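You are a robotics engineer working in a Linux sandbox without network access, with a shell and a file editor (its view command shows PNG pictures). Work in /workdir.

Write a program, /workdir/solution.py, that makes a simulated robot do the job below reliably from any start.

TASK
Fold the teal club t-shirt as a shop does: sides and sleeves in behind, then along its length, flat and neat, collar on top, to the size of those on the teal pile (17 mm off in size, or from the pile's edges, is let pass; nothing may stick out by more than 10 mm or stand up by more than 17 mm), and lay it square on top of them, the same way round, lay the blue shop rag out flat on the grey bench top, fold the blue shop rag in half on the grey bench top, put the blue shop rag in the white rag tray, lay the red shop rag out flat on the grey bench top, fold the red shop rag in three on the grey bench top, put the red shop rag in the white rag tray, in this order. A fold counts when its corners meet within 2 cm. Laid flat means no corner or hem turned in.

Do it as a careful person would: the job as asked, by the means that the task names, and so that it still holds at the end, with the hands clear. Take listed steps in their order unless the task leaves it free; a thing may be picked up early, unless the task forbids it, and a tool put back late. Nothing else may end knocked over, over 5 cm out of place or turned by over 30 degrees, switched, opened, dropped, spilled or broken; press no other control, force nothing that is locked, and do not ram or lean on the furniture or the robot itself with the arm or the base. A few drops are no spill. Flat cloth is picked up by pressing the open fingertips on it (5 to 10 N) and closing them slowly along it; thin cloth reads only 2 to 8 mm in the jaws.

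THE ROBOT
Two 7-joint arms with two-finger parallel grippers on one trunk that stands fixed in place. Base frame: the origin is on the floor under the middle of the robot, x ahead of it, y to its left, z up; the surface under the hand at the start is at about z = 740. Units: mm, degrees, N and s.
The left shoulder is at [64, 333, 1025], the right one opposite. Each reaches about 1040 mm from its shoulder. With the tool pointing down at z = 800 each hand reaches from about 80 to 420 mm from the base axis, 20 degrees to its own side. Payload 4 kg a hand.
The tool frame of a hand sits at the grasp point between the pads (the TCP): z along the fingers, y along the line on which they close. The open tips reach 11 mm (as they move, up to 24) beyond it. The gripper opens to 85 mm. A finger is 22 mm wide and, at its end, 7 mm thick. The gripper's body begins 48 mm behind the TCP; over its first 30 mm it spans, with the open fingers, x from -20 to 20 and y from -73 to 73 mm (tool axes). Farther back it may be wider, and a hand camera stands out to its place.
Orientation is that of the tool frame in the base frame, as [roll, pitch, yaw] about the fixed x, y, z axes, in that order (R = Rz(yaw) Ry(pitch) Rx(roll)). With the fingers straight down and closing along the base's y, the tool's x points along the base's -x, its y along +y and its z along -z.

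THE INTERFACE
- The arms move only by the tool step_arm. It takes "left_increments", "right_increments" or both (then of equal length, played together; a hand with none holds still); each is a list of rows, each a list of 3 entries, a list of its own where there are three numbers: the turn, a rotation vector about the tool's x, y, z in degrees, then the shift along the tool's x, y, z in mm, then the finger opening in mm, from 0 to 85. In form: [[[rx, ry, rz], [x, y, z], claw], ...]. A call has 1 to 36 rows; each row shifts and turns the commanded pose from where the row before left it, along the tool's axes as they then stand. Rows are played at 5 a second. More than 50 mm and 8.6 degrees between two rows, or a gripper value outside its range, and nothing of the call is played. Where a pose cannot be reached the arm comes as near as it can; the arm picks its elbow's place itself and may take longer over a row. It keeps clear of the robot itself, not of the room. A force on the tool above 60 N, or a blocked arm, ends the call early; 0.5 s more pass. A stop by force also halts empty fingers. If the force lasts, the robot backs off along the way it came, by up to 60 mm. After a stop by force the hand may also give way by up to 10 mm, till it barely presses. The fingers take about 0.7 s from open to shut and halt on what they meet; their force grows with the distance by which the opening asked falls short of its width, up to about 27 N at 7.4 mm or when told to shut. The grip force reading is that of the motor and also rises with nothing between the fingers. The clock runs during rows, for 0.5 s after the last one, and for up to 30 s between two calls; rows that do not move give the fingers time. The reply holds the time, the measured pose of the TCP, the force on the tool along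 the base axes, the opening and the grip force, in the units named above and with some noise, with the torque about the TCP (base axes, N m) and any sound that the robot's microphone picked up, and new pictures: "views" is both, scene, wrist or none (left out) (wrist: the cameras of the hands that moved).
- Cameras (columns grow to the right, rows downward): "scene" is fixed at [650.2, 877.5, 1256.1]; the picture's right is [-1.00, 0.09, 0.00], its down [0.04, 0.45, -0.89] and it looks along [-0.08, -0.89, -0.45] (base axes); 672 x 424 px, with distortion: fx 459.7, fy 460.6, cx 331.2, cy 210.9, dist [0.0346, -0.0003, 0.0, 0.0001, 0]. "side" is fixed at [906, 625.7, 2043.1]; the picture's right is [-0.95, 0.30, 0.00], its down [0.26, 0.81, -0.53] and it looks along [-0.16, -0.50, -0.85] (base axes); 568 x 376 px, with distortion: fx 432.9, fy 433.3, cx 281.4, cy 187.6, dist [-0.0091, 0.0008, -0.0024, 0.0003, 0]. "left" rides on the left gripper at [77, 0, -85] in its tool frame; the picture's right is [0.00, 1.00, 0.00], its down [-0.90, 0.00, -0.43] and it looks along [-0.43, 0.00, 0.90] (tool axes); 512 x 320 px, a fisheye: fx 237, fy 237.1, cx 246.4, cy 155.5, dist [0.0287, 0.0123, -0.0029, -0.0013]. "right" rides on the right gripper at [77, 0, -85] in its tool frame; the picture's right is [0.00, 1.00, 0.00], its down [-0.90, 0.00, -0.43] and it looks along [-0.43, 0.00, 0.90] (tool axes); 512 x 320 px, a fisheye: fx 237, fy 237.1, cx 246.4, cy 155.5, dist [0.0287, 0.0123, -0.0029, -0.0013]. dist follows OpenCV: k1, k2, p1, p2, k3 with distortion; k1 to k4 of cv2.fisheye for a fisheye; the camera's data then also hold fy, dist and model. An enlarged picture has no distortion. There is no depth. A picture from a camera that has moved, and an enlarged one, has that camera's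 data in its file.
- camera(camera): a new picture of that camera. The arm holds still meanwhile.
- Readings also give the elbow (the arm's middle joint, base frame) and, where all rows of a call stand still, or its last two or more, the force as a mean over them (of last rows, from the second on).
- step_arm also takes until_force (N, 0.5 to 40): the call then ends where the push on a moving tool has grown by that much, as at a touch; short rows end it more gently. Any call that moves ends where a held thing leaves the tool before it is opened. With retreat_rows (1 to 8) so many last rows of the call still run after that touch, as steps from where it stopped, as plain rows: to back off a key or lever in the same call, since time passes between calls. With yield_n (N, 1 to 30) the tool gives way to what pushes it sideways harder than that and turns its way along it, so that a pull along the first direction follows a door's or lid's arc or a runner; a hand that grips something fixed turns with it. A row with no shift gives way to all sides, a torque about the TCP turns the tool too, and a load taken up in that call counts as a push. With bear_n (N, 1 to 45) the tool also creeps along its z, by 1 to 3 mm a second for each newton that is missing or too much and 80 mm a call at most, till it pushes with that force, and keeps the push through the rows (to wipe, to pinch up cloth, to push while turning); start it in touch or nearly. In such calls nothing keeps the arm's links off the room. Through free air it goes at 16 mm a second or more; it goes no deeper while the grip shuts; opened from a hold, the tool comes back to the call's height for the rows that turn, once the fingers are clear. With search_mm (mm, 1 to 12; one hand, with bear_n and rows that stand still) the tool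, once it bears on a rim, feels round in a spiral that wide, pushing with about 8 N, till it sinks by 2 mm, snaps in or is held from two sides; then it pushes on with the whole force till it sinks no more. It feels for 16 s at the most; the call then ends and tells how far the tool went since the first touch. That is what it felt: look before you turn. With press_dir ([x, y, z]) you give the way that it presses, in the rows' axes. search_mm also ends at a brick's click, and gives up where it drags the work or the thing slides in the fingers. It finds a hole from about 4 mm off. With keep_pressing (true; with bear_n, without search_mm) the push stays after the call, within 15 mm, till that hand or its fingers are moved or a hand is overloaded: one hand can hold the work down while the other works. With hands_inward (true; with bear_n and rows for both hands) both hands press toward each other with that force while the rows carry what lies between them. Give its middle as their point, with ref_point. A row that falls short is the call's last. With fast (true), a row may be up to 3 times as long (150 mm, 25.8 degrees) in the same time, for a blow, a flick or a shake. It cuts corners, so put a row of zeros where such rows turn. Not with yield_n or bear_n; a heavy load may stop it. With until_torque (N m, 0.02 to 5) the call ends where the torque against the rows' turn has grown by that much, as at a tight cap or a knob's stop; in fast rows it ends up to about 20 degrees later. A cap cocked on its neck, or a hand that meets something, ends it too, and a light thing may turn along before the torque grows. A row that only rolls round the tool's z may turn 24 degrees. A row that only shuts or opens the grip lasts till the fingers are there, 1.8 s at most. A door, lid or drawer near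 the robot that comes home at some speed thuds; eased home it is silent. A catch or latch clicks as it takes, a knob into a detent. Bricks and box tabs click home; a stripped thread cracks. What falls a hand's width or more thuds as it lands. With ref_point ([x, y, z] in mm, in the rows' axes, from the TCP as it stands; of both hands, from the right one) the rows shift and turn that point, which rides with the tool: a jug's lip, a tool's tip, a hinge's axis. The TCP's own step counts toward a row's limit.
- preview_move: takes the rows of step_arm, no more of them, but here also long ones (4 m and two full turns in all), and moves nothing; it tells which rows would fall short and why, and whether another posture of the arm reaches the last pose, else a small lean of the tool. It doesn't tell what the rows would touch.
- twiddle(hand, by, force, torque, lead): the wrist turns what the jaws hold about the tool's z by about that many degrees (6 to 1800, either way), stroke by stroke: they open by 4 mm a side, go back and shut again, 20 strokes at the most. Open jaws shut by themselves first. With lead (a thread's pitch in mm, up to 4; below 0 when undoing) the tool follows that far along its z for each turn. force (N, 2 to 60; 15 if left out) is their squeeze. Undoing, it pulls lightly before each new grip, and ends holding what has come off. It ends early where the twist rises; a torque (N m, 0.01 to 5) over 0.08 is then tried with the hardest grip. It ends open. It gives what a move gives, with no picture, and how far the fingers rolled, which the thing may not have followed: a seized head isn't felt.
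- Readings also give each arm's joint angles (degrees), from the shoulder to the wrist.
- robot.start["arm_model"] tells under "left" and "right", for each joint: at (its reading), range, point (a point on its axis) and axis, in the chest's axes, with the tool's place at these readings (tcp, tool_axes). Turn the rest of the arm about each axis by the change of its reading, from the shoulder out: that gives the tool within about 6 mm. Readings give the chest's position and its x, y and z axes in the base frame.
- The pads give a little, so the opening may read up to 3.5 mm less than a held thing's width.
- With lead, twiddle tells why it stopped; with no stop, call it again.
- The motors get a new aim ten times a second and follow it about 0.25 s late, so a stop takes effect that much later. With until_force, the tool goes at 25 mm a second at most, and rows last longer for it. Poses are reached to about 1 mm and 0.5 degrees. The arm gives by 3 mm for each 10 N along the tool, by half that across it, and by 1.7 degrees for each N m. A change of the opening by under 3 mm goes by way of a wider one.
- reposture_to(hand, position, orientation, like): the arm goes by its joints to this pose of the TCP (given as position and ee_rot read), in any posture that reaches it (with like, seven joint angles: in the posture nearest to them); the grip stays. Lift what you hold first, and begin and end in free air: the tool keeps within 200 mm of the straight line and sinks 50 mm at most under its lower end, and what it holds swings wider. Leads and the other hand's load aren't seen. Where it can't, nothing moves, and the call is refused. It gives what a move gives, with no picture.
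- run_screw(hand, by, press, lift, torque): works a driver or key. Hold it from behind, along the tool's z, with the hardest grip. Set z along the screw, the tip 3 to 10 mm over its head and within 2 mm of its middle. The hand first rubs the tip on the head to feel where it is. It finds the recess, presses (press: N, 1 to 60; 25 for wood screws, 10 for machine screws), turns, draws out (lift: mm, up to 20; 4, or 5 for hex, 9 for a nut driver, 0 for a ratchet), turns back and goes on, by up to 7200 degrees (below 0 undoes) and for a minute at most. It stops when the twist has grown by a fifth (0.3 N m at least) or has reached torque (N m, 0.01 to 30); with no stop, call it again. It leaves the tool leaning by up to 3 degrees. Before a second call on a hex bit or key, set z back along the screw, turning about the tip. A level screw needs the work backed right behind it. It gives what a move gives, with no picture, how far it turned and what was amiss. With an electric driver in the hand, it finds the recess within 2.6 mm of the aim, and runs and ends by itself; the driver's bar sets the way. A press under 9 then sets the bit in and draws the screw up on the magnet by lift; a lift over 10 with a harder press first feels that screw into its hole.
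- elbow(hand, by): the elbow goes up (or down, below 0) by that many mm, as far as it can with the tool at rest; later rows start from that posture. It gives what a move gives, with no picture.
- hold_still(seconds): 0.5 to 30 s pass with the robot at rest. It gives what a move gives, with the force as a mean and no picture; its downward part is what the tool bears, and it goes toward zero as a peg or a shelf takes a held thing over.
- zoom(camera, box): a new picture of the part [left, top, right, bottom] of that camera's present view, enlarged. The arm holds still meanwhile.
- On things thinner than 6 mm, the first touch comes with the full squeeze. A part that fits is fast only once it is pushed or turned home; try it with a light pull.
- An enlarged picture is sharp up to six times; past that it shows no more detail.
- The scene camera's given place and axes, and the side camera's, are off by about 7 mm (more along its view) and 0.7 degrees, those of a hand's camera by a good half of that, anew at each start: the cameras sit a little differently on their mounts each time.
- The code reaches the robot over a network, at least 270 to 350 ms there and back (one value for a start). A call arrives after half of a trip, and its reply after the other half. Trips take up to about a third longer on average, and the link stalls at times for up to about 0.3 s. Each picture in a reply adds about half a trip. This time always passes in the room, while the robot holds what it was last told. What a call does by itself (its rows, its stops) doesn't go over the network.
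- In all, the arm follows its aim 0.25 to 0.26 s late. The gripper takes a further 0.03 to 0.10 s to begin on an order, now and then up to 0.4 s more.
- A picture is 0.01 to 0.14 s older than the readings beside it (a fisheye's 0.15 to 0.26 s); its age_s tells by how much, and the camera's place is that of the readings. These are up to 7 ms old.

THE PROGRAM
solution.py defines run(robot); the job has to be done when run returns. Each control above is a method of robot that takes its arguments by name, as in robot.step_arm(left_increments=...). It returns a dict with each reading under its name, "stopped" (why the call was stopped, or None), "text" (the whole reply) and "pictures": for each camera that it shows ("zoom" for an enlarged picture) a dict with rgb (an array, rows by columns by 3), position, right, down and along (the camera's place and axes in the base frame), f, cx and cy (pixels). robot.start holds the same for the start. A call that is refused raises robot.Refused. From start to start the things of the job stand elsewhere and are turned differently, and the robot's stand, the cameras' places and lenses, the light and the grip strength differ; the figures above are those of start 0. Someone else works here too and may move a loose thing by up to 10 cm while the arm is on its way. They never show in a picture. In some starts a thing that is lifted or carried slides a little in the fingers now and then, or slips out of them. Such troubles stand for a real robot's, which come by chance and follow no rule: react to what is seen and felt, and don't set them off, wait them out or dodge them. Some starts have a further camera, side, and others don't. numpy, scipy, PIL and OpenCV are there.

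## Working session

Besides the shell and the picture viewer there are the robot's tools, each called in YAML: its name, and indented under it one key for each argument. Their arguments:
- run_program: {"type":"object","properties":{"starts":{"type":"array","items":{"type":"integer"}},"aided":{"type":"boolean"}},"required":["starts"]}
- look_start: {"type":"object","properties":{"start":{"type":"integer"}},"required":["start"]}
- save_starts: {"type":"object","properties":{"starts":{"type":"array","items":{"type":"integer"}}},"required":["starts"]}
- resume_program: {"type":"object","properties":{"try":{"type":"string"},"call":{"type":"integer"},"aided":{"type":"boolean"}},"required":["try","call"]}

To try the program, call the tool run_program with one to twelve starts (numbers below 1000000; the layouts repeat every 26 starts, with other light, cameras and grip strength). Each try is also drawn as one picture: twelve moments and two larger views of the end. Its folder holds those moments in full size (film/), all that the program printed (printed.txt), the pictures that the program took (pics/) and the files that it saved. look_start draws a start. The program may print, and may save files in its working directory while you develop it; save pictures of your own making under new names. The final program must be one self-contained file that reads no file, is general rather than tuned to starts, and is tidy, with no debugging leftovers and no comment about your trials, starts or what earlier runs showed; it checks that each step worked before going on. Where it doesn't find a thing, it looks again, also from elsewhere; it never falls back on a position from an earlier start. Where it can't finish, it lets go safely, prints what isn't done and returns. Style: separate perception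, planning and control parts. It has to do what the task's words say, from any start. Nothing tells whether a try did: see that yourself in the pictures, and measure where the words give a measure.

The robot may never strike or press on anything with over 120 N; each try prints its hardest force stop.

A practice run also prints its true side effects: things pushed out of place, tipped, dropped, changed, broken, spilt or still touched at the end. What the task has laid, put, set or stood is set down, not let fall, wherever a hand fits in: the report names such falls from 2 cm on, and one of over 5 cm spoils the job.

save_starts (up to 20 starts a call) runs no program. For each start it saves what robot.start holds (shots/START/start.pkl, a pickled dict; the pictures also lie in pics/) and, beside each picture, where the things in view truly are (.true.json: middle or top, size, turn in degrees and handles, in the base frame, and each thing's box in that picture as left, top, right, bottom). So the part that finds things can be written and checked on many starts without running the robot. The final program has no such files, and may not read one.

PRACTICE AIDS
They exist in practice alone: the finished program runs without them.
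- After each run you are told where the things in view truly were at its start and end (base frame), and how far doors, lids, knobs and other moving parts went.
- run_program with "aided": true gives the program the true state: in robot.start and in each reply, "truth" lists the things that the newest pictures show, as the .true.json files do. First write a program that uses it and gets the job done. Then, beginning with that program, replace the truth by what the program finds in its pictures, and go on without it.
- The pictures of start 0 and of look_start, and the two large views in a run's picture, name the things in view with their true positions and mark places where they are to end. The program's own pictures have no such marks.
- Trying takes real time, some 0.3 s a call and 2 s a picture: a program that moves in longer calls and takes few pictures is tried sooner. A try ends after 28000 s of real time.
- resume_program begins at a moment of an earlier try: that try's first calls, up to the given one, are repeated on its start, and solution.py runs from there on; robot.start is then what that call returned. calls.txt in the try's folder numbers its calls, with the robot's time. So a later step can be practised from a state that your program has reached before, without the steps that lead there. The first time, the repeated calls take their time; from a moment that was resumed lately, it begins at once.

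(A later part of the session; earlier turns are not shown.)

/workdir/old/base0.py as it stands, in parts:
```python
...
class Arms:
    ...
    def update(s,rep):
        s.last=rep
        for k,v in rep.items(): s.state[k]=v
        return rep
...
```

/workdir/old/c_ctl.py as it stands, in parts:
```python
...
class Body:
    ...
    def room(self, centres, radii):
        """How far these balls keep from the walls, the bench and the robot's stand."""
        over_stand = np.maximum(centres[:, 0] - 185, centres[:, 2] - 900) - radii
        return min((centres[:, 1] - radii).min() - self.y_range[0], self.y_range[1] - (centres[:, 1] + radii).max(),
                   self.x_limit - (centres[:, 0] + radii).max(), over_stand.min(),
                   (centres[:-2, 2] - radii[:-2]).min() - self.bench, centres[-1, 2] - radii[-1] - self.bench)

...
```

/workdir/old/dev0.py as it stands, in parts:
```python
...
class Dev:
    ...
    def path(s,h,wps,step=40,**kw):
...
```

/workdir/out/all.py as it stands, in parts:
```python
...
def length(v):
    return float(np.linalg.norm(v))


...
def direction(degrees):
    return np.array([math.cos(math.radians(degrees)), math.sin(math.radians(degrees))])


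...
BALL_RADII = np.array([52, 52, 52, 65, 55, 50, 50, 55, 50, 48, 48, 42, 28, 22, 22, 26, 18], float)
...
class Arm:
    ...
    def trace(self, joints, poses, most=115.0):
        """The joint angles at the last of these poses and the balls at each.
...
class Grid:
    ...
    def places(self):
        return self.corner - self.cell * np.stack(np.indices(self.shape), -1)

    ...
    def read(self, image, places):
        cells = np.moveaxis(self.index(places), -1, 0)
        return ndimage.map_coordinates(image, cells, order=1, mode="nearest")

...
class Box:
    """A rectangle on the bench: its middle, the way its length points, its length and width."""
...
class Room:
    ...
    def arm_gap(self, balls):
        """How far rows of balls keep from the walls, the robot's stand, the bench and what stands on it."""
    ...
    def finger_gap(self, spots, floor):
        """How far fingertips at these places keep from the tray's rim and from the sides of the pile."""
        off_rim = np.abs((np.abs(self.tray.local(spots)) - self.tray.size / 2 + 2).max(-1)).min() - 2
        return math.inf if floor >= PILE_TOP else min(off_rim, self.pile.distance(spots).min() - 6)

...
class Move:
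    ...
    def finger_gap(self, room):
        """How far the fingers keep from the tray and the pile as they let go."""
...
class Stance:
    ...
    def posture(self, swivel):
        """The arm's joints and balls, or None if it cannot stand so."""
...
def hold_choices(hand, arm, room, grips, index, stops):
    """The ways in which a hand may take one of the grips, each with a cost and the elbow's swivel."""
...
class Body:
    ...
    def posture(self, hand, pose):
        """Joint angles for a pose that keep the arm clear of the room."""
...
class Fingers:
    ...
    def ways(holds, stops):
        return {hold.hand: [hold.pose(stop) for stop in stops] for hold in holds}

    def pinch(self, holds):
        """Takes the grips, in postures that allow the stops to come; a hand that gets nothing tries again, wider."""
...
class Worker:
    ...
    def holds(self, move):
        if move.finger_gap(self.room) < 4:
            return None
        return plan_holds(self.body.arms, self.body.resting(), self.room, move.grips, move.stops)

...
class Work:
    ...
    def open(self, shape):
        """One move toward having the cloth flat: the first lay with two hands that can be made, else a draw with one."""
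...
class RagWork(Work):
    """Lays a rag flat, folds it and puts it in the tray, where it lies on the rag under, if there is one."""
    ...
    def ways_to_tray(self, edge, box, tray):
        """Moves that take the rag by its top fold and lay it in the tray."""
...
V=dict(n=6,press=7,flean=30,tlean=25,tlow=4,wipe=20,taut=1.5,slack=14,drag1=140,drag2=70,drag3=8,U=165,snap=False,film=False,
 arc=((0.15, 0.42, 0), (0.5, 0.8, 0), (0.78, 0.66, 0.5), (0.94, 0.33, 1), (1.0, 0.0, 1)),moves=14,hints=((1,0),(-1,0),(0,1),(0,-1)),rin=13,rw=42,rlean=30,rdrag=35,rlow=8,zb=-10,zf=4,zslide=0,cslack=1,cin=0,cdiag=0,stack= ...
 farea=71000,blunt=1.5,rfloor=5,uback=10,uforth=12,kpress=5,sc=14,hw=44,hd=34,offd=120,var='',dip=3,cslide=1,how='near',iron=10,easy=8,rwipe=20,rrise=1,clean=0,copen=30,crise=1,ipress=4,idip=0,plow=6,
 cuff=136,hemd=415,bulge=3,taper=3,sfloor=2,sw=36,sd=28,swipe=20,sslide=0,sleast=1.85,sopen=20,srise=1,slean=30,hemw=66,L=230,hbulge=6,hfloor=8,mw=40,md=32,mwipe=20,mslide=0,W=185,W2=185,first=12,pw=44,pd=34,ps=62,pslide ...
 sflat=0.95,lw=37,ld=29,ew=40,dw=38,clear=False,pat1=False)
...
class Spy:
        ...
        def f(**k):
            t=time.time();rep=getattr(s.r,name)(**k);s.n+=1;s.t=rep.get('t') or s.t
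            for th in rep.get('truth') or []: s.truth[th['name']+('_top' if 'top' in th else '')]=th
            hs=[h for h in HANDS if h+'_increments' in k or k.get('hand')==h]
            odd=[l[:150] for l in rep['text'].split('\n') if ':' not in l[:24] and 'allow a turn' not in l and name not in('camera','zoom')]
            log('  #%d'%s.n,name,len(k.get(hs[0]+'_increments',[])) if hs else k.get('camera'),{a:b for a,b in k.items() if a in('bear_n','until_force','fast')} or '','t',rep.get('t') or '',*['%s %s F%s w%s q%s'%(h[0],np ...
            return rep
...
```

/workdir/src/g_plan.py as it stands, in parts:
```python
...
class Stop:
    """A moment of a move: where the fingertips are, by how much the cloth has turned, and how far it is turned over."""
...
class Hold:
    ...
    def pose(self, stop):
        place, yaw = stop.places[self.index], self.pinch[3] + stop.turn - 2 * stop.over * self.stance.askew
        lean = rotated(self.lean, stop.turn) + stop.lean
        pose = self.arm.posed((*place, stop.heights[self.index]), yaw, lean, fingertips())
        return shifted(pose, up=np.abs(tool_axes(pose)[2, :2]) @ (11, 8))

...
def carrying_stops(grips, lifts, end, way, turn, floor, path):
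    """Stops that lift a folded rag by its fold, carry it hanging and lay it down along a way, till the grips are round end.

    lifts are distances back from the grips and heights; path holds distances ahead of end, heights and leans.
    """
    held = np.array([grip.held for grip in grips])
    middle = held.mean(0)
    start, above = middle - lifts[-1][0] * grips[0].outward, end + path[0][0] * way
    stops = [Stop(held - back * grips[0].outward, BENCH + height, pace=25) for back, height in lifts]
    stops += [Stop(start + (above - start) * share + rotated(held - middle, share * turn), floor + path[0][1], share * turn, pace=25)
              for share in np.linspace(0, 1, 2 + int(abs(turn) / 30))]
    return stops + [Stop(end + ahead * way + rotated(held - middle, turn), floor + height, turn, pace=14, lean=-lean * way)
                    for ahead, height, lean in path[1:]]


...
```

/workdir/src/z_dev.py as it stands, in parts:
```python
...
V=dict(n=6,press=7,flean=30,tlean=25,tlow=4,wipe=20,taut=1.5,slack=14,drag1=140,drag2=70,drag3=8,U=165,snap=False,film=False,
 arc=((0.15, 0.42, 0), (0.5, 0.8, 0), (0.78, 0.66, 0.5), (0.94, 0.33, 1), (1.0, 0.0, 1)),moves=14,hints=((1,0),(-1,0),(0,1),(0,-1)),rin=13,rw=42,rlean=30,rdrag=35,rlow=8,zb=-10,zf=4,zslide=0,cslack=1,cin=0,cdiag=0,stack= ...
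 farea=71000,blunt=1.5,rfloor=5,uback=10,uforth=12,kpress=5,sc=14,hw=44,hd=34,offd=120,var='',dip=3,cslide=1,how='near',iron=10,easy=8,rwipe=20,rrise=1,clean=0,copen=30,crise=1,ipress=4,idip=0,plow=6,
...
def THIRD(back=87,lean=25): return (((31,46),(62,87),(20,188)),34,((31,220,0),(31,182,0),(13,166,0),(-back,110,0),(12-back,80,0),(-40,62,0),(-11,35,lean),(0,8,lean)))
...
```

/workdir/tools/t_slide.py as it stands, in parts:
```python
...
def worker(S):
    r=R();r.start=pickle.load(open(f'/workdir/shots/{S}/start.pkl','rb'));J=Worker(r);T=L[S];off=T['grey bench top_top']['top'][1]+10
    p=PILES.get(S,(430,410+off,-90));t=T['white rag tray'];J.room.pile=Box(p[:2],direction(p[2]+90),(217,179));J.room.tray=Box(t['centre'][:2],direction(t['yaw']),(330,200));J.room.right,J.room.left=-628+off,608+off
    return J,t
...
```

```bash
cd /workdir; cat src/b_kin.py | sed -n 1,214p; cat tools/b.sh tools/m.sh tools/ex.sh
```

```text
# ======================================================================================
# Kinematics
# ======================================================================================
# A pose is [x, y, z, yaw, lean_x, lean_y]: the TCP's place, the turn about the fingers
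# (not wrapped, so that it also tells which way round the wrist goes) and the angle by
# which the fingers lean away from straight down, as a vector along the bench.

FINGERS_DOWN = np.diag([-1.0, 1.0, -1.0])
CAMERA_ON_TOOL = np.array([77.0, 0.0, -85.0])
CAMERA_AXES = np.array([[0.0, 1.0, 0.0], [-0.902, 0.0, -0.432], [-0.432, 0.0, 0.902]])
HAND_BALLS = np.array([(0, 0, -240), (0, 0, -170), (0, 0, -110), (0, 0, -65), CAMERA_ON_TOOL,
                       (0, 45, -55), (0, -45, -55), (0, 0, -15), (0, 0, 22)], float)
BALL_RADII = np.array([52, 52, 52, 65, 55, 50, 50, 55, 50, 48, 48, 42, 28, 22, 22, 26, 18], float)
ROW_TURN = 7.9


def turn_matrix(axis, radians):
    x, y, z = axis
    c, s = math.cos(radians), math.sin(radians)
    k = 1 - c
    return np.array([[c + x * x * k, x * y * k - z * s, x * z * k + y * s],
                     [y * x * k + z * s, c + y * y * k, y * z * k - x * s],
                     [z * x * k - y * s, z * y * k + x * s, c + z * z * k]])


def lean_matrix(lean):
    size = math.hypot(lean[0], lean[1])
    if size < 1e-6:
        return np.eye(3)
    return turn_matrix((lean[1] / size, -lean[0] / size, 0.0), math.radians(size))


def tool_axes(pose):
    return lean_matrix(pose[4:6]) @ turn_matrix((0, 0, 1), math.radians(pose[3])) @ FINGERS_DOWN


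def tool_at(place, yaw, lean=(0.0, 0.0), point=(0.0, 0.0, 0.0)):
    """The pose that puts a point of the tool at a place."""
    pose = np.array([*place, yaw, *lean], float)
    pose[:3] -= tool_axes(pose) @ point
    return pose


def shifted(pose, xy=(0.0, 0.0), up=0.0):
    return pose + (*xy, up, 0.0, 0.0, 0.0)


def turn_vector(matrix):
    axis = 0.5 * np.array([matrix[2, 1] - matrix[1, 2], matrix[0, 2] - matrix[2, 0],
                           matrix[1, 0] - matrix[0, 1]])
    sine = length(axis)
    return axis if sine < 1e-9 else axis * math.atan2(sine, (np.trace(matrix) - 1) / 2) / sine


def fingertips(opening=0.0):
    """The point between the fingertips; they swing on arcs, so it depends on the opening."""
    return np.array([0.0, 0.0, 24.0 - 57.0 + math.sqrt(57.0 ** 2 - (opening / 2 - 5.0) ** 2)])


class Arm:
    """The joints of one arm."""

    def __init__(self, model, chest):
        self.at = np.array(model["at"], float)
        self.low, self.high = np.array(model["range"], float).T
        self.points = np.array(model["point"], float) + chest
        self.axes = np.array([unit(a) for a in model["axis"]])
        self.tcp = np.array(model["tcp"], float) + chest
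        self.tool = Rotation.from_matrix(np.array(model["tool_axes"], float).T).as_matrix()
        self.shoulder = np.array([*self.points[0, :2], self.points[1, 2]])
        self.upper = length(self.points[3] - self.shoulder)
        self.fore = length(self.points[5] - self.points[3])
        self.hand = length(self.tcp - self.points[5])
        self.roll_sense = np.sign(self.axes[6] @ self.tool[:, 2])
        self.base_sense = np.sign(self.axes[0, 2])

    def forward(self, joints):
        """The tool's place and axes, and each joint's point and axis."""
        turn, shift = np.eye(3), np.zeros(3)
        points, axes = np.empty((7, 3)), np.empty((7, 3))
        for i in range(7):
            points[i] = turn @ self.points[i] + shift
            axes[i] = turn @ self.axes[i]
            turn = turn @ turn_matrix(self.axes[i], math.radians(joints[i] - self.at[i]))
            shift = points[i] - turn @ self.points[i]
        return turn @ self.tcp + shift, turn @ self.tool, points, axes

    def solve(self, joints, pose, rounds=8, like=None):
        """The nearest joint angles for a pose, or None. With like, they are drawn toward these."""
        goal = tool_axes(pose)
        joints = np.array(joints, float)
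        for done in range(rounds):
            tcp, tool, points, axes = self.forward(joints)
            miss = np.concatenate([(pose[:3] - tcp) / 1000, 0.3 * turn_vector(goal @ tool.T)])
            drawing = like is not None and done < rounds - 6
            if length(miss) < 7e-4 and not drawing:
                return joints
            lever = tcp - points
            swing = axes[:, [1, 2, 0]] * lever[:, [2, 0, 1]] - axes[:, [2, 0, 1]] * lever[:, [1, 2, 0]]
            jacobian = np.vstack([swing.T / 1000, 0.3 * axes.T])
            wish = 0.4 * np.radians(like - joints) if drawing else np.zeros(7)
            free = np.ones(7)
            for _ in range(3):
                used = jacobian * free
                step = wish * free + used.T @ np.linalg.solve(
                    used @ used.T + 2e-5 * np.eye(6), miss - used @ wish)
                stuck = ((joints >= self.high - 2) & (step > 0)) | ((joints <= self.low + 2) & (step < 0))
                if not stuck.any():
                    break
                free[stuck] = 0
            step = np.degrees(step)
            joints = np.clip(joints + step * min(1.0, 15 / max(np.abs(step).max(), 1e-9)),
                             self.low + 2, self.high - 2)
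        return None

    def upright(self, pose):
        """The arm's bearing and its three bends for a pose, with the elbow straight up."""
        fingers = tool_axes(pose)[:, 2]
        wrist = pose[:3] - self.hand * fingers - self.shoulder
        out, span = math.hypot(wrist[0], wrist[1]), length(wrist)
        reach = min(span, self.upper + self.fore - 1)
        at_shoulder = math.acos(np.clip((self.upper ** 2 + reach ** 2 - self.fore ** 2) / (2 * self.upper * reach), -1, 1))
        at_elbow = math.acos(np.clip((reach ** 2 - self.upper ** 2 - self.fore ** 2) / (2 * self.upper * self.fore), -1, 1))
        dip = math.atan2(out, wrist[2]) - at_shoulder
        forearm = np.array([*(math.sin(dip + at_elbow) * unit(wrist[:2])), math.cos(dip + at_elbow)])
        bend = math.acos(np.clip(forearm @ fingers, -1, 1))
        return heading(wrist), math.degrees(dip), math.degrees(at_elbow), math.degrees(bend), span

    def natural(self, pose, swivel=0.0):
        """Joint angles for a pose with the elbow up (or swung aside by about swivel), or None."""
        bearing, dip, elbow, bend, _ = self.upright(pose)
        roll = self.roll_sense * (180 + bearing - pose[3])
        like = np.array([self.base_sense * bearing + swivel / 2, max(dip, 10), swivel, elbow, -swivel / 2, bend, roll])
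        joints = self.solve(np.clip(like, self.low + 5, self.high - 5), pose, rounds=22, like=like)
        return joints if joints is not None and abs(joints[6] - roll) < 150 else None

    def at_ease(self, pose):
        """Whether a pose leaves the joints some play."""
        _, _, _, bend, span = self.upright(pose)
        x, y, _ = pose[:3] - self.hand * tool_axes(pose)[:, 2]
        across = -y * np.sign(self.shoulder[1])
        return bend < 104 and 262 < span < self.upper + self.fore - 25 and (across < -60 or x > 200 + 0.35 * np.clip(across, 0, 180))

    def posed(self, place, yaw, lean=(0.0, 0.0), point=(0.0, 0.0, 0.0)):
        """The pose that puts a point of the tool at a place, leaning as nearly so as the arm allows."""
        outward = unit(np.asarray(place[:2]) - self.shoulder[:2])
        for more in sorted(range(-45, 91, 3), key=abs):
            pose = tool_at(place, yaw, np.add(lean, more * outward), point)
            if self.at_ease(pose):
                break
        return pose

    def mid_yaw(self, xy):
        """The yaw at which the last joint stands in the middle of its range."""
        return 180 + heading(np.asarray(xy[:2]) - self.shoulder[:2])

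    def yaws(self, xy, yaw, period=180.0):
        """Of the yaws that are alike, those that the last joint allows; the easiest first."""
        middle = self.mid_yaw(xy)
        nearest = wrap(yaw - middle, period)
        return [middle + off for off in (nearest, nearest - math.copysign(period, nearest)) if abs(off) < 160]

    def pose_of(self, place, angles, joints):
        axes = Rotation.from_euler("xyz", angles, degrees=True).as_matrix()
        fingers = axes[:, 2]
        lean = math.degrees(math.acos(np.clip(-fingers[2], -1, 1))) * unit(fingers[:2])
        yaw = heading((lean_matrix(lean).T @ axes @ FINGERS_DOWN)[:, 0])
        expected = self.mid_yaw(place - self.hand * fingers) - self.roll_sense * joints[6]
        return tool_at(place, expected + wrap(yaw - expected), lean)

    def balls(self, joints):
        """The centres of balls that cover the arm; the last one is at the fingertips."""
        tcp, tool, points, _ = self.forward(joints)
        upper = self.shoulder + np.outer((0.3, 0.55, 0.8), points[3] - self.shoulder)
        fore = points[3] + np.outer((0, 0.25, 0.5, 0.75, 1), points[5] - points[3])
        return np.vstack([upper, fore, tcp + HAND_BALLS @ tool.T])

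    def trace(self, joints, poses, most=115.0):
        """The joint angles at the last of these poses and the balls at each.

        None if a pose is out of reach, or if the shoulder would twist by more than most.
        """
        balls = []
        for pose in poses:
            joints = self.solve(joints, pose)
            if joints is None or np.abs(joints[[0, 2]]).max() > most:
                return None
            balls.append(self.balls(joints))
        return joints, np.array(balls)

    def sweep(self, first, last):
        """The balls on the way from one posture to another by the joints."""
        return np.array([self.balls(joints) for joints in np.linspace(first, last, 12)])


def in_step(starts, ways, pace):
    """Cuts the ways of one or both hands into rows that keep step with each other."""
    rows = {h: [] for h in ways}
    last = dict(starts)
    for i, step in enumerate(np.broadcast_to(pace, len(next(iter(ways.values()))))):
        changes = {h: ways[h][i] - last[h] for h in ways}
        count = max(math.ceil(max(length(c[:3]) / step, length(c[3:]) / ROW_TURN, 1) - 1e-6) for c in changes.values())
        for h in ways:
            rows[h] += [last[h] + changes[h] * k / count for k in range(1, count + 1)]
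            last[h] = ways[h][i]
    return rows


def arms_apart(first, second):
    """The least gap between two arms, or just their hands, along their rows of balls."""
    gaps = np.linalg.norm(first[..., :, None, :] - second[..., None, :, :], axis=-1)
    radii = BALL_RADII[-first.shape[-2]:]
    return (gaps - radii[:, None] - radii).min() - 14
#!/bin/bash
cd /workdir; cat src/[a-y]_*.py src/dev_starts.py src/z_dev.py exp/$1.py > solution.py
#!/bin/bash
cd /workdir
one(){ timeout 400 python3 tools/mock.py $1 $FLIP 2>&1 | tail -1 | tr '\n' ' '; echo "plans $(grep -c PLAN out/mock_$1/log.txt) repo $(grep -c reposture out/mock_$1/log.txt)"; grep -E "TROUBLE|Error|^Trouble|^NoWay${MORE}" out/mock_$1/log.txt | head -${N:-6} | cut -c1-200; }
export -f one; printf '%s\n' "$@" | xargs -P2 -I{} bash -c 'one {} > out/m_{}.txt'; for s in "$@"; do cat out/m_$s.txt; done
#!/bin/bash
cd /workdir; A=""; for r in "$@"; do grep -h "PINCHED\|LAID\|AGAIN" runs/${r}_*/log.txt | tr '\n' ' '; echo; s=$(ls -d runs/${r}_* | sed 's/.*start//'); for f in runs/${r}_*/s*.pkl; do n=$(basename $f .pkl | tr -d s | sed 's/^0//'); [ $n -gt 1 ] && A="$A $r:$s:$n"; done; done
python3 tools/t_rc.py 1.5 $A; rm -f out/d.png; python3 tools/snaps.py "$@" 2>/dev/null
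python3 - <<'F'
import cv2,numpy as np
I=[i for i in(cv2.imread('out/c.png'),cv2.imread('out/d.png')) if i is not None];W=max(a.shape[1] for a in I)
cv2.imwrite('out/c.png',np.vstack([np.pad(x,((0,2),(0,W-x.shape[1]),(0,0))) for x in I]))
F
```

```bash
cd /workdir; cat > tools/t_why.py <<'E'
exec(open('/workdir/tools/t_slide.py').read().split("if __name__")[0])
V.update(eval(sys.argv[1]));n=int(sys.argv[3]);sg=int(sys.argv[4]);ax=float(sys.argv[5]);J,t=worker(int(sys.argv[2]));W=RagWork(J,'red',n,1e9)
m=[m for m in W.ways_to_tray(as_planned,Box(np.array([580.,60]),direction(ax),(99 if n==3 else 138,277)),J.room.tray) if m.ways[0][0]*sg>0][0]
print(t['centre'],t['yaw'],'fingergap',m.finger_gap(J.room))
for i,g in enumerate(m.grips):
    h='left' if m.stops[-1].places[i][1]>m.stops[-1].places[1-i][1] else 'right';arm=J.body.arms[h]
    for c,hold,sw in hold_choices(h,arm,J.room,m.grips,i,m.stops)[:1]:
        q=hold.stance.posture(sw);print(h,c,sw,hold.pinch.round(),q is not None)
        if q is None: continue
        q=q[0];last=hold.pinch
        for p in hold.way:
            tr=arm.trace(q,np.linspace(last,p,6));last=p
            if tr is None: print('   unreachable',p.round());break
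            q=tr[0];B=tr[1];rm=J.room;x,y,z=np.moveaxis(B,-1,0);st=(np.maximum(x-185,z-900)-BALL_RADII)
            print('  ',p.round(),q.round(),'gap %.0f'%rm.arm_gap(B),'stand %.0f'%st.min(),st.min(0).argmin())
E
tools/b.sh e26; python3 tools/t_why.py "{}" 0 2 1 180;python3 tools/t_why.py "{}" 8 2 1 180
```

```text
[341.0, -432.0, 754.0] -89.0 fingergap 7.0
right 7.335872838372133 0 [655. -62. 770.  90.  -2.   0.] True
   [631. -62. 782.  90.  -2.   0.] [  25.   59.   -0.   59.   -0.   63. -115.] gap 15 stand 130 0
   [593. -62. 834.  90.   0.   0.] [  26.   50.   -0.   69.    0.   61. -117.] gap 27 stand 138 0
   [537. -62. 901.  90.   0.   0.] [  29.   39.   -0.   77.    0.   63. -119.] gap 79 stand 154 0
   [537. -62. 947.  90.   0.   0.] [  29.   37.   -0.   73.    0.   70. -119.] gap 146 stand 171 0
   [ 217. -556.  947.   91.    0.    0.] [-27.   3.  30. 124.  -2.  53. -31.] gap -45 stand 14 16
   [ 247. -556.  935.   91.    0.    0.] [-25.   7.  28. 123.  -4.  51. -33.] gap -45 stand 14 16
   [ 262. -555.  905.   91.    0.    0.] [-25.  11.  27. 125.  -7.  45. -32.] gap -45 stand 34 11
   [ 315. -554.  876.   91.    0.    0.] [-22.  19.  24. 121. -12.  42. -35.] gap -44 stand 31 13
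   [ 381. -553.  804.   91.  -30.   -1.] [ -9.  50.  26.  90.  -5.  69. -55.] gap -43 stand 63 13
   [ 411. -553.  777.   91.  -30.   -1.] [-10.  55.  25.  85.  -6.  70. -56.] gap -42 stand 144 0
left 0.0 0 [655. 182. 770.  90.  -2.   0.] True
   [631. 182. 782.  90.  -2.   0.] [14. 54. -0. 71. -0. 56. 76.] gap 15 stand 140 0
   [593. 182. 834.  90.   0.   0.] [15. 45. -0. 80.  0. 55. 74.] gap 27 stand 147 0
   [537. 182. 901.  90.   0.   0.] [17. 33. -1. 88.  0. 58. 73.] gap 79 stand 163 0
   [537. 182. 947.  90.   0.   0.] [17. 31. -1. 84.  0. 65. 73.] gap 141 stand 178 0
   [ 207. -289.  935.   91.   21.  -88.] [ 30.  98. -74. 126.  17. -82.  94.] gap -20 stand -20 7
   [ 236. -289.  924.   91.   25.  -87.] [ 28.  98. -72. 124.  19. -81.  94.] gap -31 stand -31 7
   [ 251. -289.  894.   91.   27.  -86.] [ 27. 100. -68. 122.  23. -80.  94.] gap -61 stand -61 7
   unreachable [ 311. -311.  876.   91.    0.    0.]
[328.0, -214.0, 754.0] 87.0 fingergap 6.999999999999986
right 0.0 0 [655. -62. 770. 270.  -2.   0.] True
   [631. -62. 782. 270.  -2.   0.] [25. 59. -0. 59. -0. 63. 65.] gap 15 stand 130 0
   [593. -62. 834. 270.   0.   0.] [26. 50. -0. 69.  0. 61. 63.] gap 27 stand 138 0
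   [537. -62. 901. 270.   0.   0.] [29. 39. -0. 77.  0. 63. 61.] gap 79 stand 154 0
   [537. -62. 947. 270.   0.   0.] [29. 37. -0. 73.  0. 70. 61.] gap 105 stand 171 0
   [ 196. -329.  947.  267.    0.    0.] [ 13. -18.   9. 141.   3.  58.  81.] gap 7 stand 7 16
   [ 226. -331.  935.  267.    0.    0.] [ 13. -12.  11. 140.   3.  52.  83.] gap 4 stand 4 16
   [ 242. -332.  905.  267.   -3.    0.] [ 13.  -3.  13. 140.   1.  46.  87.] gap 18 stand 18 15
   [ 294. -334.  876.  267.    0.    0.] [ 12.   7.  14. 138.  -3.  35.  92.] gap 22 stand 22 14
   [ 359. -338.  804.  267.  -30.    2.] [  6.  43.  13. 105.  -8.  63.  98.] gap 17 stand 42 14
   [ 389. -339.  777.  267.  -30.    2.] [ 6. 48. 12. 99. -9. 64. 98.] gap -3 stand 141 14
left 0.0 0 [655. 182. 770.  90.  -2.   0.] True
   [631. 182. 782.  90.  -2.   0.] [14. 54. -0. 71. -0. 56. 76.] gap 15 stand 140 0
   [593. 182. 834.  90.   0.   0.] [15. 45. -0. 80.  0. 55. 74.] gap 27 stand 147 0
   [537. 182. 901.  90.   0.   0.] [17. 33. -1. 88.  0. 58. 73.] gap 79 stand 163 0
   [537. 182. 947.  90.   0.   0.] [17. 31. -1. 84.  0. 65. 73.] gap 146 stand 178 0
   [213. -97. 950.  87. -10.  28.] [ 68.  47.  -5.  60.   2. 103.  21.] gap 13 stand 13 16
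   [239. -87. 935.  87.   0.   0.] [63. 26. -6. 95.  3. 60. 24.] gap 12 stand 12 16
   [253. -88. 905.  87.   0.   0.] [61. 29. -5. 96.  3. 55. 25.] gap 28 stand 28 15
   [306. -91. 876.  87.   0.   0.] [56. 34. -5. 93.  3. 53. 31.] gap 26 stand 26 13
   [372. -94. 804.  87. -30.   2.] [ 37.  61. -12.  60.  -9.  82.  50.] gap 17 stand 55 13
   [402. -96. 777.  87. -30.   2.] [ 37.  67. -12.  53.  -8.  84.  52.] gap -3 stand 123 0
```

```bash
cd /workdir; python3 - <<'E'
import re
p='src/g_plan.py';s=open(p).read()
s=s.replace("""floor + path[0][1], share * turn, pace=25)
              for share in np.linspace(0, 1, 2 + int(abs(turn) / 30))]
    return stops + [Stop(end + ahead""","""floor + path[0][1], share * turn,
                   pace=25, lean=-share * path[0][2] * way) for share in np.linspace(0, 1, 2 + int(abs(turn) / 30))]
    return stops + [Stop(end + ahead""")
open(p,'w').write(s)
p='src/z_dev.py';s=open(p).read()
s=re.sub(r"HALF=.*\n","HALF=(((37,70),(93,137)),49,((-128,179,20),(-128,140,20),(-84,108,20),(-30,35,24),(0,8,24)))\n",s,1)
s=re.sub(r"def THIRD\(.*\n","def THIRD(back=98,lean=25,ahead=26,l0=12): return (((31,46),(62,87),(20,188)),ahead,((31,220,0),(31,182,0),(13,166,0),(-back,110,l0),(12-back,80,l0),(-40,62,l0),(-11,35,lean),(0,8,lean)))\n",s,1)
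open(p,'w').write(s)
E
cat > tools/t_slide2.py <<'E'
exec(open('/workdir/tools/t_slide.py').read().split("if __name__")[0])
V.update(eval(sys.argv[1]));n=int(sys.argv[2])
for S in map(int,sys.argv[3:] or range(26)):
    J,t=worker(S);W=RagWork(J,'red',n,1e9);t0=time.time();o=[]
    for ax in (180,0,90,270):
        r=[]
        for k,m in enumerate(W.ways_to_tray(as_planned,Box(np.array([540.,30]),direction(ax),(99 if n==3 else 138,277)),J.room.tray)):
            h=J.holds(m)
            if h: r='%d:%s %.0f lean %.0f'%(k,m.ways[0].round(1),h[0].cost,max(length(x.pose(s)[4:]) for x in h for s in m.stops));break
        o.append(r or '-')
    print(S,t['centre'][:2],t['yaw'],*o,'%.1fs'%(time.time()-t0),sep=' | ',flush=True)
E
tools/b.sh e26; (python3 tools/t_slide2.py "{}" 2 > out/a2.txt & python3 tools/t_slide2.py "{}" 3 > out/a3.txt; wait); cat out/a2.txt out/a3.txt
```

```text
0 | [341.0, -432.0] | -89.0 | 0:[1. 0.] 25 lean 24 | - | 1:[1. 0.] 49 lean 29 | 0:[1. 0.] 65 lean 29 | 9.0s
1 | [335.0, -296.0] | -86.0 | 0:[1.  0.1] 9 lean 24 | - | 1:[1.  0.1] 43 lean 29 | 0:[1.  0.1] 53 lean 29 | 7.7s
2 | [324.0, -340.0] | -93.0 | 4:[ 1.  -0.1] 12 lean 24 | - | 4:[ 1.  -0.1] 42 lean 29 | 5:[ 1.  -0.1] 56 lean 29 | 26.7s
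3 | [334.0, -434.0] | -95.0 | 4:[ 1.  -0.1] 24 lean 24 | - | 4:[ 1.  -0.1] 67 lean 24 | - | 31.5s
4 | [316.0, -294.0] | -92.0 | 0:[ 1. -0.] 7 lean 24 | - | 0:[ 1. -0.] 42 lean 29 | 1:[ 1. -0.] 53 lean 29 | 8.2s
5 | [321.0, -431.0] | -89.0 | 0:[1. 0.] 25 lean 24 | - | 1:[1. 0.] 49 lean 29 | 0:[1. 0.] 64 lean 29 | 8.9s
6 | [337.0, -314.0] | -95.0 | 0:[ 1.  -0.1] 10 lean 24 | 4:[-1.   0.1] 27 lean 26 | 0:[ 1.  -0.1] 41 lean 29 | 1:[ 1.  -0.1] 56 lean 29 | 5.8s
7 | [320.0, -361.0] | -90.0 | 0:[1. 0.] 17 lean 24 | - | 1:[1. 0.] 46 lean 29 | 0:[1. 0.] 58 lean 29 | 8.6s
8 | [328.0, -214.0] | 87.0 | 0:[ 1.  -0.1] 1 lean 24 | - | - | 1:[ 1.  -0.1] 38 lean 29 | 2.2s
9 | [327.0, -319.0] | -90.0 | 0:[1. 0.] 11 lean 24 | - | 1:[1. 0.] 43 lean 29 | 0:[1. 0.] 55 lean 29 | 7.6s
10 | [331.0, -306.0] | -84.0 | 0:[1.  0.1] 10 lean 24 | - | 1:[1.  0.1] 44 lean 29 | 0:[1.  0.1] 53 lean 29 | 7.9s
11 | [333.0, -304.0] | -87.0 | 0:[1.  0.1] 10 lean 24 | - | 1:[1.  0.1] 43 lean 29 | 0:[1.  0.1] 54 lean 29 | 7.8s
12 | [340.0, -391.0] | -94.0 | 0:[ 1.  -0.1] 20 lean 24 | 0:[-1.   0.1] 32 lean 38 | 0:[ 1.  -0.1] 45 lean 29 | 0:[-1.   0.1] 48 lean 38 | 0.7s
13 | [335.0, -355.0] | 86.0 | 0:[ 1.  -0.1] 16 lean 24 | - | 0:[ 1.  -0.1] 44 lean 29 | 1:[ 1.  -0.1] 59 lean 29 | 7.6s
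14 | [413.0, -166.0] | 15.0 | 0:[ 0.3 -1. ] 17 lean 24 | 0:[-0.3  1. ] 15 lean 24 | - | 0:[-0.3  1. ] 9 lean 24 | 0.4s
15 | [343.0, -280.0] | -90.0 | 0:[1. 0.] 6 lean 24 | - | 1:[1. 0.] 41 lean 29 | 0:[1. 0.] 37 lean 29 | 7.4s
16 | [334.0, -330.0] | -84.0 | 0:[1.  0.1] 13 lean 24 | - | 1:[1.  0.1] 45 lean 29 | 0:[1.  0.1] 55 lean 29 | 8.6s
17 | [313.0, -314.0] | -93.0 | 0:[ 1.  -0.1] 10 lean 24 | - | 0:[ 1.  -0.1] 43 lean 29 | 1:[ 1.  -0.1] 55 lean 29 | 8.6s
18 | [341.0, -325.0] | -89.0 | 0:[1. 0.] 12 lean 24 | - | 1:[1. 0.] 44 lean 29 | 0:[1. 0.] 56 lean 29 | 8.5s
19 | [340.0, -200.0] | -91.0 | 0:[ 1. -0.] 1 lean 24 | - | - | 1:[ 1. -0.] 38 lean 29 | 2.3s
20 | [334.0, -432.0] | -85.0 | 0:[1.  0.1] 26 lean 24 | - | 1:[1.  0.1] 49 lean 29 | 0:[1.  0.1] 64 lean 29 | 9.4s
21 | [334.0, -313.0] | -88.0 | 0:[1. 0.] 11 lean 24 | - | 1:[1. 0.] 43 lean 29 | 0:[1. 0.] 55 lean 29 | 8.3s
22 | [314.0, -374.0] | -91.0 | 0:[ 1. -0.] 18 lean 24 | - | 0:[ 1. -0.] 47 lean 29 | 1:[ 1. -0.] 59 lean 29 | 9.9s
23 | [322.0, -311.0] | -87.0 | 0:[1.  0.1] 10 lean 24 | - | 1:[1.  0.1] 44 lean 29 | 0:[1.  0.1] 54 lean 29 | 8.6s
24 | [331.0, -308.0] | -84.0 | 0:[1.  0.1] 10 lean 24 | - | 1:[1.  0.1] 44 lean 29 | 0:[1.  0.1] 53 lean 29 | 8.4s
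25 | [331.0, -310.0] | -81.0 | 0:[1.  0.2] 11 lean 24 | - | 1:[1.  0.2] 45 lean 29 | 0:[1.  0.2] 53 lean 29 | 8.5s
0 | [341.0, -432.0] | -89.0 | 0:[1. 0.] 23 lean 25 | - | 1:[1. 0.] 47 lean 30 | 0:[1. 0.] 54 lean 25 | 9.7s
1 | [335.0, -296.0] | -86.0 | 0:[1.  0.1] 7 lean 25 | - | 1:[1.  0.1] 42 lean 30 | 0:[1.  0.1] 44 lean 25 | 8.2s
2 | [324.0, -340.0] | -93.0 | 4:[ 1.  -0.1] 10 lean 25 | - | 4:[ 1.  -0.1] 41 lean 30 | 5:[ 1.  -0.1] 54 lean 30 | 27.8s
3 | [334.0, -434.0] | -95.0 | 4:[ 1.  -0.1] 21 lean 25 | - | 4:[ 1.  -0.1] 65 lean 25 | 5:[ 1.  -0.1] 93 lean 25 | 31.8s
4 | [316.0, -294.0] | -92.0 | 0:[ 1. -0.] 6 lean 25 | - | 0:[ 1. -0.] 40 lean 30 | 1:[ 1. -0.] 44 lean 25 | 9.0s
5 | [321.0, -431.0] | -89.0 | 0:[1. 0.] 23 lean 25 | - | 1:[1. 0.] 47 lean 30 | 0:[1. 0.] 54 lean 25 | 9.6s
6 | [337.0, -314.0] | -95.0 | 0:[ 1.  -0.1] 7 lean 25 | 4:[-1.   0.1] 13 lean 20 | 0:[ 1.  -0.1] 39 lean 30 | 1:[ 1.  -0.1] 45 lean 25 | 6.0s
7 | [320.0, -361.0] | -90.0 | 0:[1. 0.] 14 lean 25 | - | 1:[1. 0.] 44 lean 30 | 0:[1. 0.] 48 lean 25 | 9.4s
8 | [328.0, -214.0] | 87.0 | 0:[ 1.  -0.1] 0 lean 25 | 0:[-1.   0.1] 8 lean 30 | - | 0:[-1.   0.1] 56 lean 30 | 1.1s
9 | [327.0, -319.0] | -90.0 | 0:[1. 0.] 9 lean 25 | - | 1:[1. 0.] 42 lean 30 | 0:[1. 0.] 45 lean 25 | 8.6s
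10 | [331.0, -306.0] | -84.0 | 0:[1.  0.1] 8 lean 25 | - | 1:[1.  0.1] 43 lean 30 | 0:[1.  0.1] 44 lean 25 | 8.6s
11 | [333.0, -304.0] | -87.0 | 0:[1.  0.1] 7 lean 25 | 4:[-1.  -0.1] 29 lean 27 | 1:[1.  0.1] 42 lean 30 | 0:[1.  0.1] 44 lean 25 | 7.1s
12 | [340.0, -391.0] | -94.0 | 0:[ 1.  -0.1] 18 lean 25 | 0:[-1.   0.1] 32 lean 34 | 0:[ 1.  -0.1] 44 lean 30 | 0:[-1.   0.1] 49 lean 34 | 0.7s
13 | [335.0, -355.0] | 86.0 | 0:[ 1.  -0.1] 13 lean 25 | 2:[-1.   0.1] 20 lean 20 | 0:[ 1.  -0.1] 43 lean 30 | 1:[ 1.  -0.1] 48 lean 25 | 4.2s
14 | [413.0, -166.0] | 15.0 | - | 0:[-0.3  1. ] 15 lean 25 | 0:[ 0.3 -1. ] 18 lean 25 | 0:[-0.3  1. ] 17 lean 30 | 0.5s
15 | [343.0, -280.0] | -90.0 | 0:[1. 0.] 5 lean 25 | 0:[-1. -0.] 4 lean 31 | 0:[-1. -0.] 24 lean 31 | 0:[1. 0.] 28 lean 25 | 0.4s
16 | [334.0, -330.0] | -84.0 | 0:[1.  0.1] 11 lean 25 | - | 1:[1.  0.1] 44 lean 30 | 0:[1.  0.1] 45 lean 25 | 9.3s
17 | [313.0, -314.0] | -93.0 | 0:[ 1.  -0.1] 7 lean 25 | - | 0:[ 1.  -0.1] 42 lean 30 | 1:[ 1.  -0.1] 44 lean 25 | 10.1s
18 | [341.0, -325.0] | -89.0 | 0:[1. 0.] 10 lean 25 | - | 1:[1. 0.] 42 lean 30 | 0:[1. 0.] 46 lean 25 | 9.5s
19 | [340.0, -200.0] | -91.0 | 0:[ 1. -0.] 0 lean 25 | 0:[-1.  0.] 8 lean 27 | - | 0:[-1.  0.] 30 lean 27 | 0.4s
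20 | [334.0, -432.0] | -85.0 | 0:[1.  0.1] 23 lean 25 | - | 1:[1.  0.1] 48 lean 30 | 0:[1.  0.1] 54 lean 25 | 10.8s
21 | [334.0, -313.0] | -88.0 | 0:[1. 0.] 8 lean 25 | 4:[-1. -0.] 58 lean 26 | 1:[1. 0.] 42 lean 30 | 0:[1. 0.] 44 lean 25 | 8.8s
22 | [314.0, -374.0] | -91.0 | 0:[ 1. -0.] 16 lean 25 | - | 0:[ 1. -0.] 45 lean 30 | 1:[ 1. -0.] 49 lean 25 | 10.7s
23 | [322.0, -311.0] | -87.0 | 0:[1.  0.1] 8 lean 25 | - | 1:[1.  0.1] 43 lean 30 | 0:[1.  0.1] 44 lean 25 | 9.3s
24 | [331.0, -308.0] | -84.0 | 0:[1.  0.1] 8 lean 25 | - | 1:[1.  0.1] 43 lean 30 | 0:[1.  0.1] 44 lean 25 | 9.4s
25 | [331.0, -310.0] | -81.0 | 0:[1.  0.2] 9 lean 25 | - | 1:[1.  0.2] 44 lean 30 | 0:[1.  0.2] 44 lean 25 | 9.7s<stdin>:10: DeprecationWarning: 'count' is passed as positional argument
<stdin>:11: DeprecationWarning: 'count' is passed as positional argument
```

```bash
cd /workdir; sed -i "s/hints=((1,0),(-1,0),(0,1),(0,-1))/hints=((-1,0),(0,1),(0,-1),(1,0))/" src/z_dev.py; cat > exp/spec.txt <<'E'
dict(n=3,reps=1,tray=1,film=1)
dict(n=2,reps=1,tray=1,film=1)
E
echo 0 > exp/count; tools/b.sh e26
```

```text
(no output)
```

resume_program:
  try: "026_start8"
  call: 72
  aided: true

```text
start 8: the program ran to its end; ended at 244 s after 22 calls; force stops 0; side effects: none; picture: runs/066_start8/film.png
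truly, at the start (base frame, mm): teal club t-shirt middle [430.0, 137.0, 772.0], its own corners (two of the hem, then the upper outer ends) [[428.0, 216.0, 741.0], [434.0, 144.0, 741.0], [330.0, 91.0, 741.0], [509.0, 189.0, 741.0]], the middle of its top edge [405.0, 54.0, 745.0], 21% lying open; blue shop rag middle [636.0, 497.0, 765.0], its own corners [[679.0, 426.0, 741.0], [665.0, 538.0, 741.0], [529.0, 528.0, 786.0], [575.0, 391.0, 750.0]], 27% lying open; grey bench top top [610.0, 90.0, 740.0], turned -90.0 degrees; white rag tray top [328.0, -214.0, 744.0], turned 87.0 degrees; red shop rag middle [587.0, -344.0, 761.0], its own corners [[575.0, -344.0, 741.0], [520.0, -306.0, 761.0], [517.0, -348.0, 768.0], [706.0, -402.0, 752.0]], 22% lying open; white rag tray middle [328.0, -214.0, 754.0], turned 87.0 degrees
truly, at the end (base frame, mm): teal club t-shirt middle [817.0, 67.0, 754.0], its own corners (two of the hem, then the upper outer ends) [[801.0, 102.0, 748.0], [759.0, -142.0, 742.0], [823.0, -85.0, 757.0], [853.0, 268.0, 741.0]], the middle of its top edge [896.0, 40.0, 742.0], 40% lying open; blue shop rag middle [320.0, -209.0, 747.0], its own corners [[359.0, -71.0, 745.0], [296.0, -74.0, 750.0], [275.0, -342.0, 754.0], [346.0, -348.0, 745.0]], 39% lying open; grey bench top top [610.0, 90.0, 740.0], turned -90.0 degrees; white rag tray top [328.0, -214.0, 744.0], turned 87.0 degrees; red shop rag middle [587.0, -344.0, 761.0], its own corners [[575.0, -344.0, 741.0], [520.0, -306.0, 761.0], [517.0, -348.0, 768.0], [706.0, -402.0, 752.0]], 22% lying open; white rag tray middle [328.0, -214.0, 754.0], turned 87.0 degrees; folded club t-shirt middle [465.0, 477.0, 771.0], turned -90.0 degrees; folded club t-shirt middle [476.0, 479.0, 750.0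], turned -93.0 degrees
{'n': 3, 'reps': 1, 'tray': 1, 'film': 1}
fold [14.3  8.3  9.4  6.6] [ 99.2 275.9] 212.5
T 0 [14.4 12.1 13.8  7. ] [100.  278.5] off [ 6.9 -1.6] h 16.0 242.8 [[2.5, 2.8], [2.5, 2.8]]
```

resume_program:
  try: "026_start8"
  call: 72
  aided: true

```text
start 8: the program ran to its end; ended at 247 s after 22 calls; force stops 0; side effects: none; picture: runs/067_start8/film.png
truly, at the start (base frame, mm): teal club t-shirt middle [430.0, 137.0, 772.0], its own corners (two of the hem, then the upper outer ends) [[428.0, 216.0, 741.0], [434.0, 144.0, 741.0], [330.0, 91.0, 741.0], [509.0, 189.0, 741.0]], the middle of its top edge [405.0, 54.0, 745.0], 21% lying open; blue shop rag middle [636.0, 497.0, 765.0], its own corners [[679.0, 426.0, 741.0], [665.0, 538.0, 741.0], [529.0, 528.0, 786.0], [575.0, 391.0, 750.0]], 27% lying open; grey bench top top [610.0, 90.0, 740.0], turned -90.0 degrees; white rag tray top [328.0, -214.0, 744.0], turned 87.0 degrees; red shop rag middle [587.0, -344.0, 761.0], its own corners [[575.0, -344.0, 741.0], [520.0, -306.0, 761.0], [517.0, -348.0, 768.0], [706.0, -402.0, 752.0]], 22% lying open; white rag tray middle [328.0, -214.0, 754.0], turned 87.0 degrees
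truly, at the end (base frame, mm): teal club t-shirt middle [817.0, 67.0, 754.0], its own corners (two of the hem, then the upper outer ends) [[801.0, 102.0, 748.0], [759.0, -142.0, 742.0], [823.0, -85.0, 757.0], [853.0, 268.0, 741.0]], the middle of its top edge [896.0, 40.0, 742.0], 40% lying open; blue shop rag middle [319.0, -209.0, 749.0], its own corners [[271.0, -76.0, 761.0], [266.0, -72.0, 761.0], [249.0, -340.0, 745.0], [314.0, -329.0, 745.0]], 51% lying open; grey bench top top [610.0, 90.0, 740.0], turned -90.0 degrees; white rag tray top [328.0, -214.0, 744.0], turned 87.0 degrees; red shop rag middle [587.0, -344.0, 761.0], its own corners [[575.0, -344.0, 741.0], [520.0, -306.0, 761.0], [517.0, -348.0, 768.0], [706.0, -402.0, 752.0]], 22% lying open; white rag tray middle [328.0, -214.0, 754.0], turned 87.0 degrees; folded club t-shirt middle [465.0, 477.0, 771.0], turned -90.0 degrees; folded club t-shirt middle [476.0, 479.0, 750.0], turned -93.0 degrees
{'n': 2, 'reps': 1, 'tray': 1, 'film': 1}
fold [4.5 4.1] [137.8 275.6] 217.8
T 0 [ 6.4 65.9] [135.2 276.8] off [ 5.7 -0.7] h 27.0 246.1 [[3.0, 3.0], [3.0, 2.7]]
```

```bash
cd /workdir; cat tools/snaps.py; ls runs/067_start8 runs/066_start8; python3 - <<'E'
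import cv2,glob,numpy as np
R=[]
for r in ('066','067'):
    F=[cv2.imread(f) for f in sorted(glob.glob(f'runs/{r}_start8/f[0-9]*.jpg'))]
    F=[cv2.resize(f,(480,300)) for f in F]+[cv2.resize(cv2.imread(sorted(glob.glob(f'runs/{r}_start8/o[0-9]*.jpg'))[-1])[120:420,20:220].transpose(1,0,2),(480,300))]
    R.append(np.hstack(F))
cv2.imwrite('out/c.png',np.vstack(R))
E
python3 tools/t_rc.py 1.5 066:8:3 067:8:3 >/dev/null; cp out/c.png out/d.png
```

```text
import cv2,glob,sys,numpy as np
def sheet(fs,k,w):
    ims=[cv2.imread(f) for f in fs];ims=[cv2.resize(i,(w,int(w*i.shape[0]/i.shape[1]))) for i in ims];H=max(i.shape[0] for i in ims)
    ims=[np.pad(np.clip(i*1.4,0,255).astype(np.uint8),((0,H-i.shape[0]),(0,0),(0,0))) for i in ims]
    while len(ims)%k: ims.append(ims[0]*0)
    return np.vstack([np.hstack(ims[i:i+k]) for i in range(0,len(ims),k)])
R=[]
for pat,k,w in(('f*.jpg',5,360),('w*.jpg',6,300)):
    fs=[f for r in sys.argv[1:] for f in sorted(glob.glob(f'runs/{r}_*/'+pat))]
    if fs: R.append(sheet(fs,k,w))
cv2.imwrite('out/d.png',np.vstack(R))
runs/066_start8:
calls.txt
f01.jpg
f02.jpg
f03.jpg
film
film.png
log.txt
o01.jpg
o02.jpg
o03.jpg
pics
printed.txt
s01.pkl
s02.pkl
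s03.pkl
solution.py

runs/067_start8:
calls.txt
f01.jpg
f02.jpg
f03.jpg
film
film.png
log.txt
o01.jpg
o02.jpg
o03.jpg
pics
printed.txt
s01.pkl
s02.pkl
s03.pkl
solution.py
```

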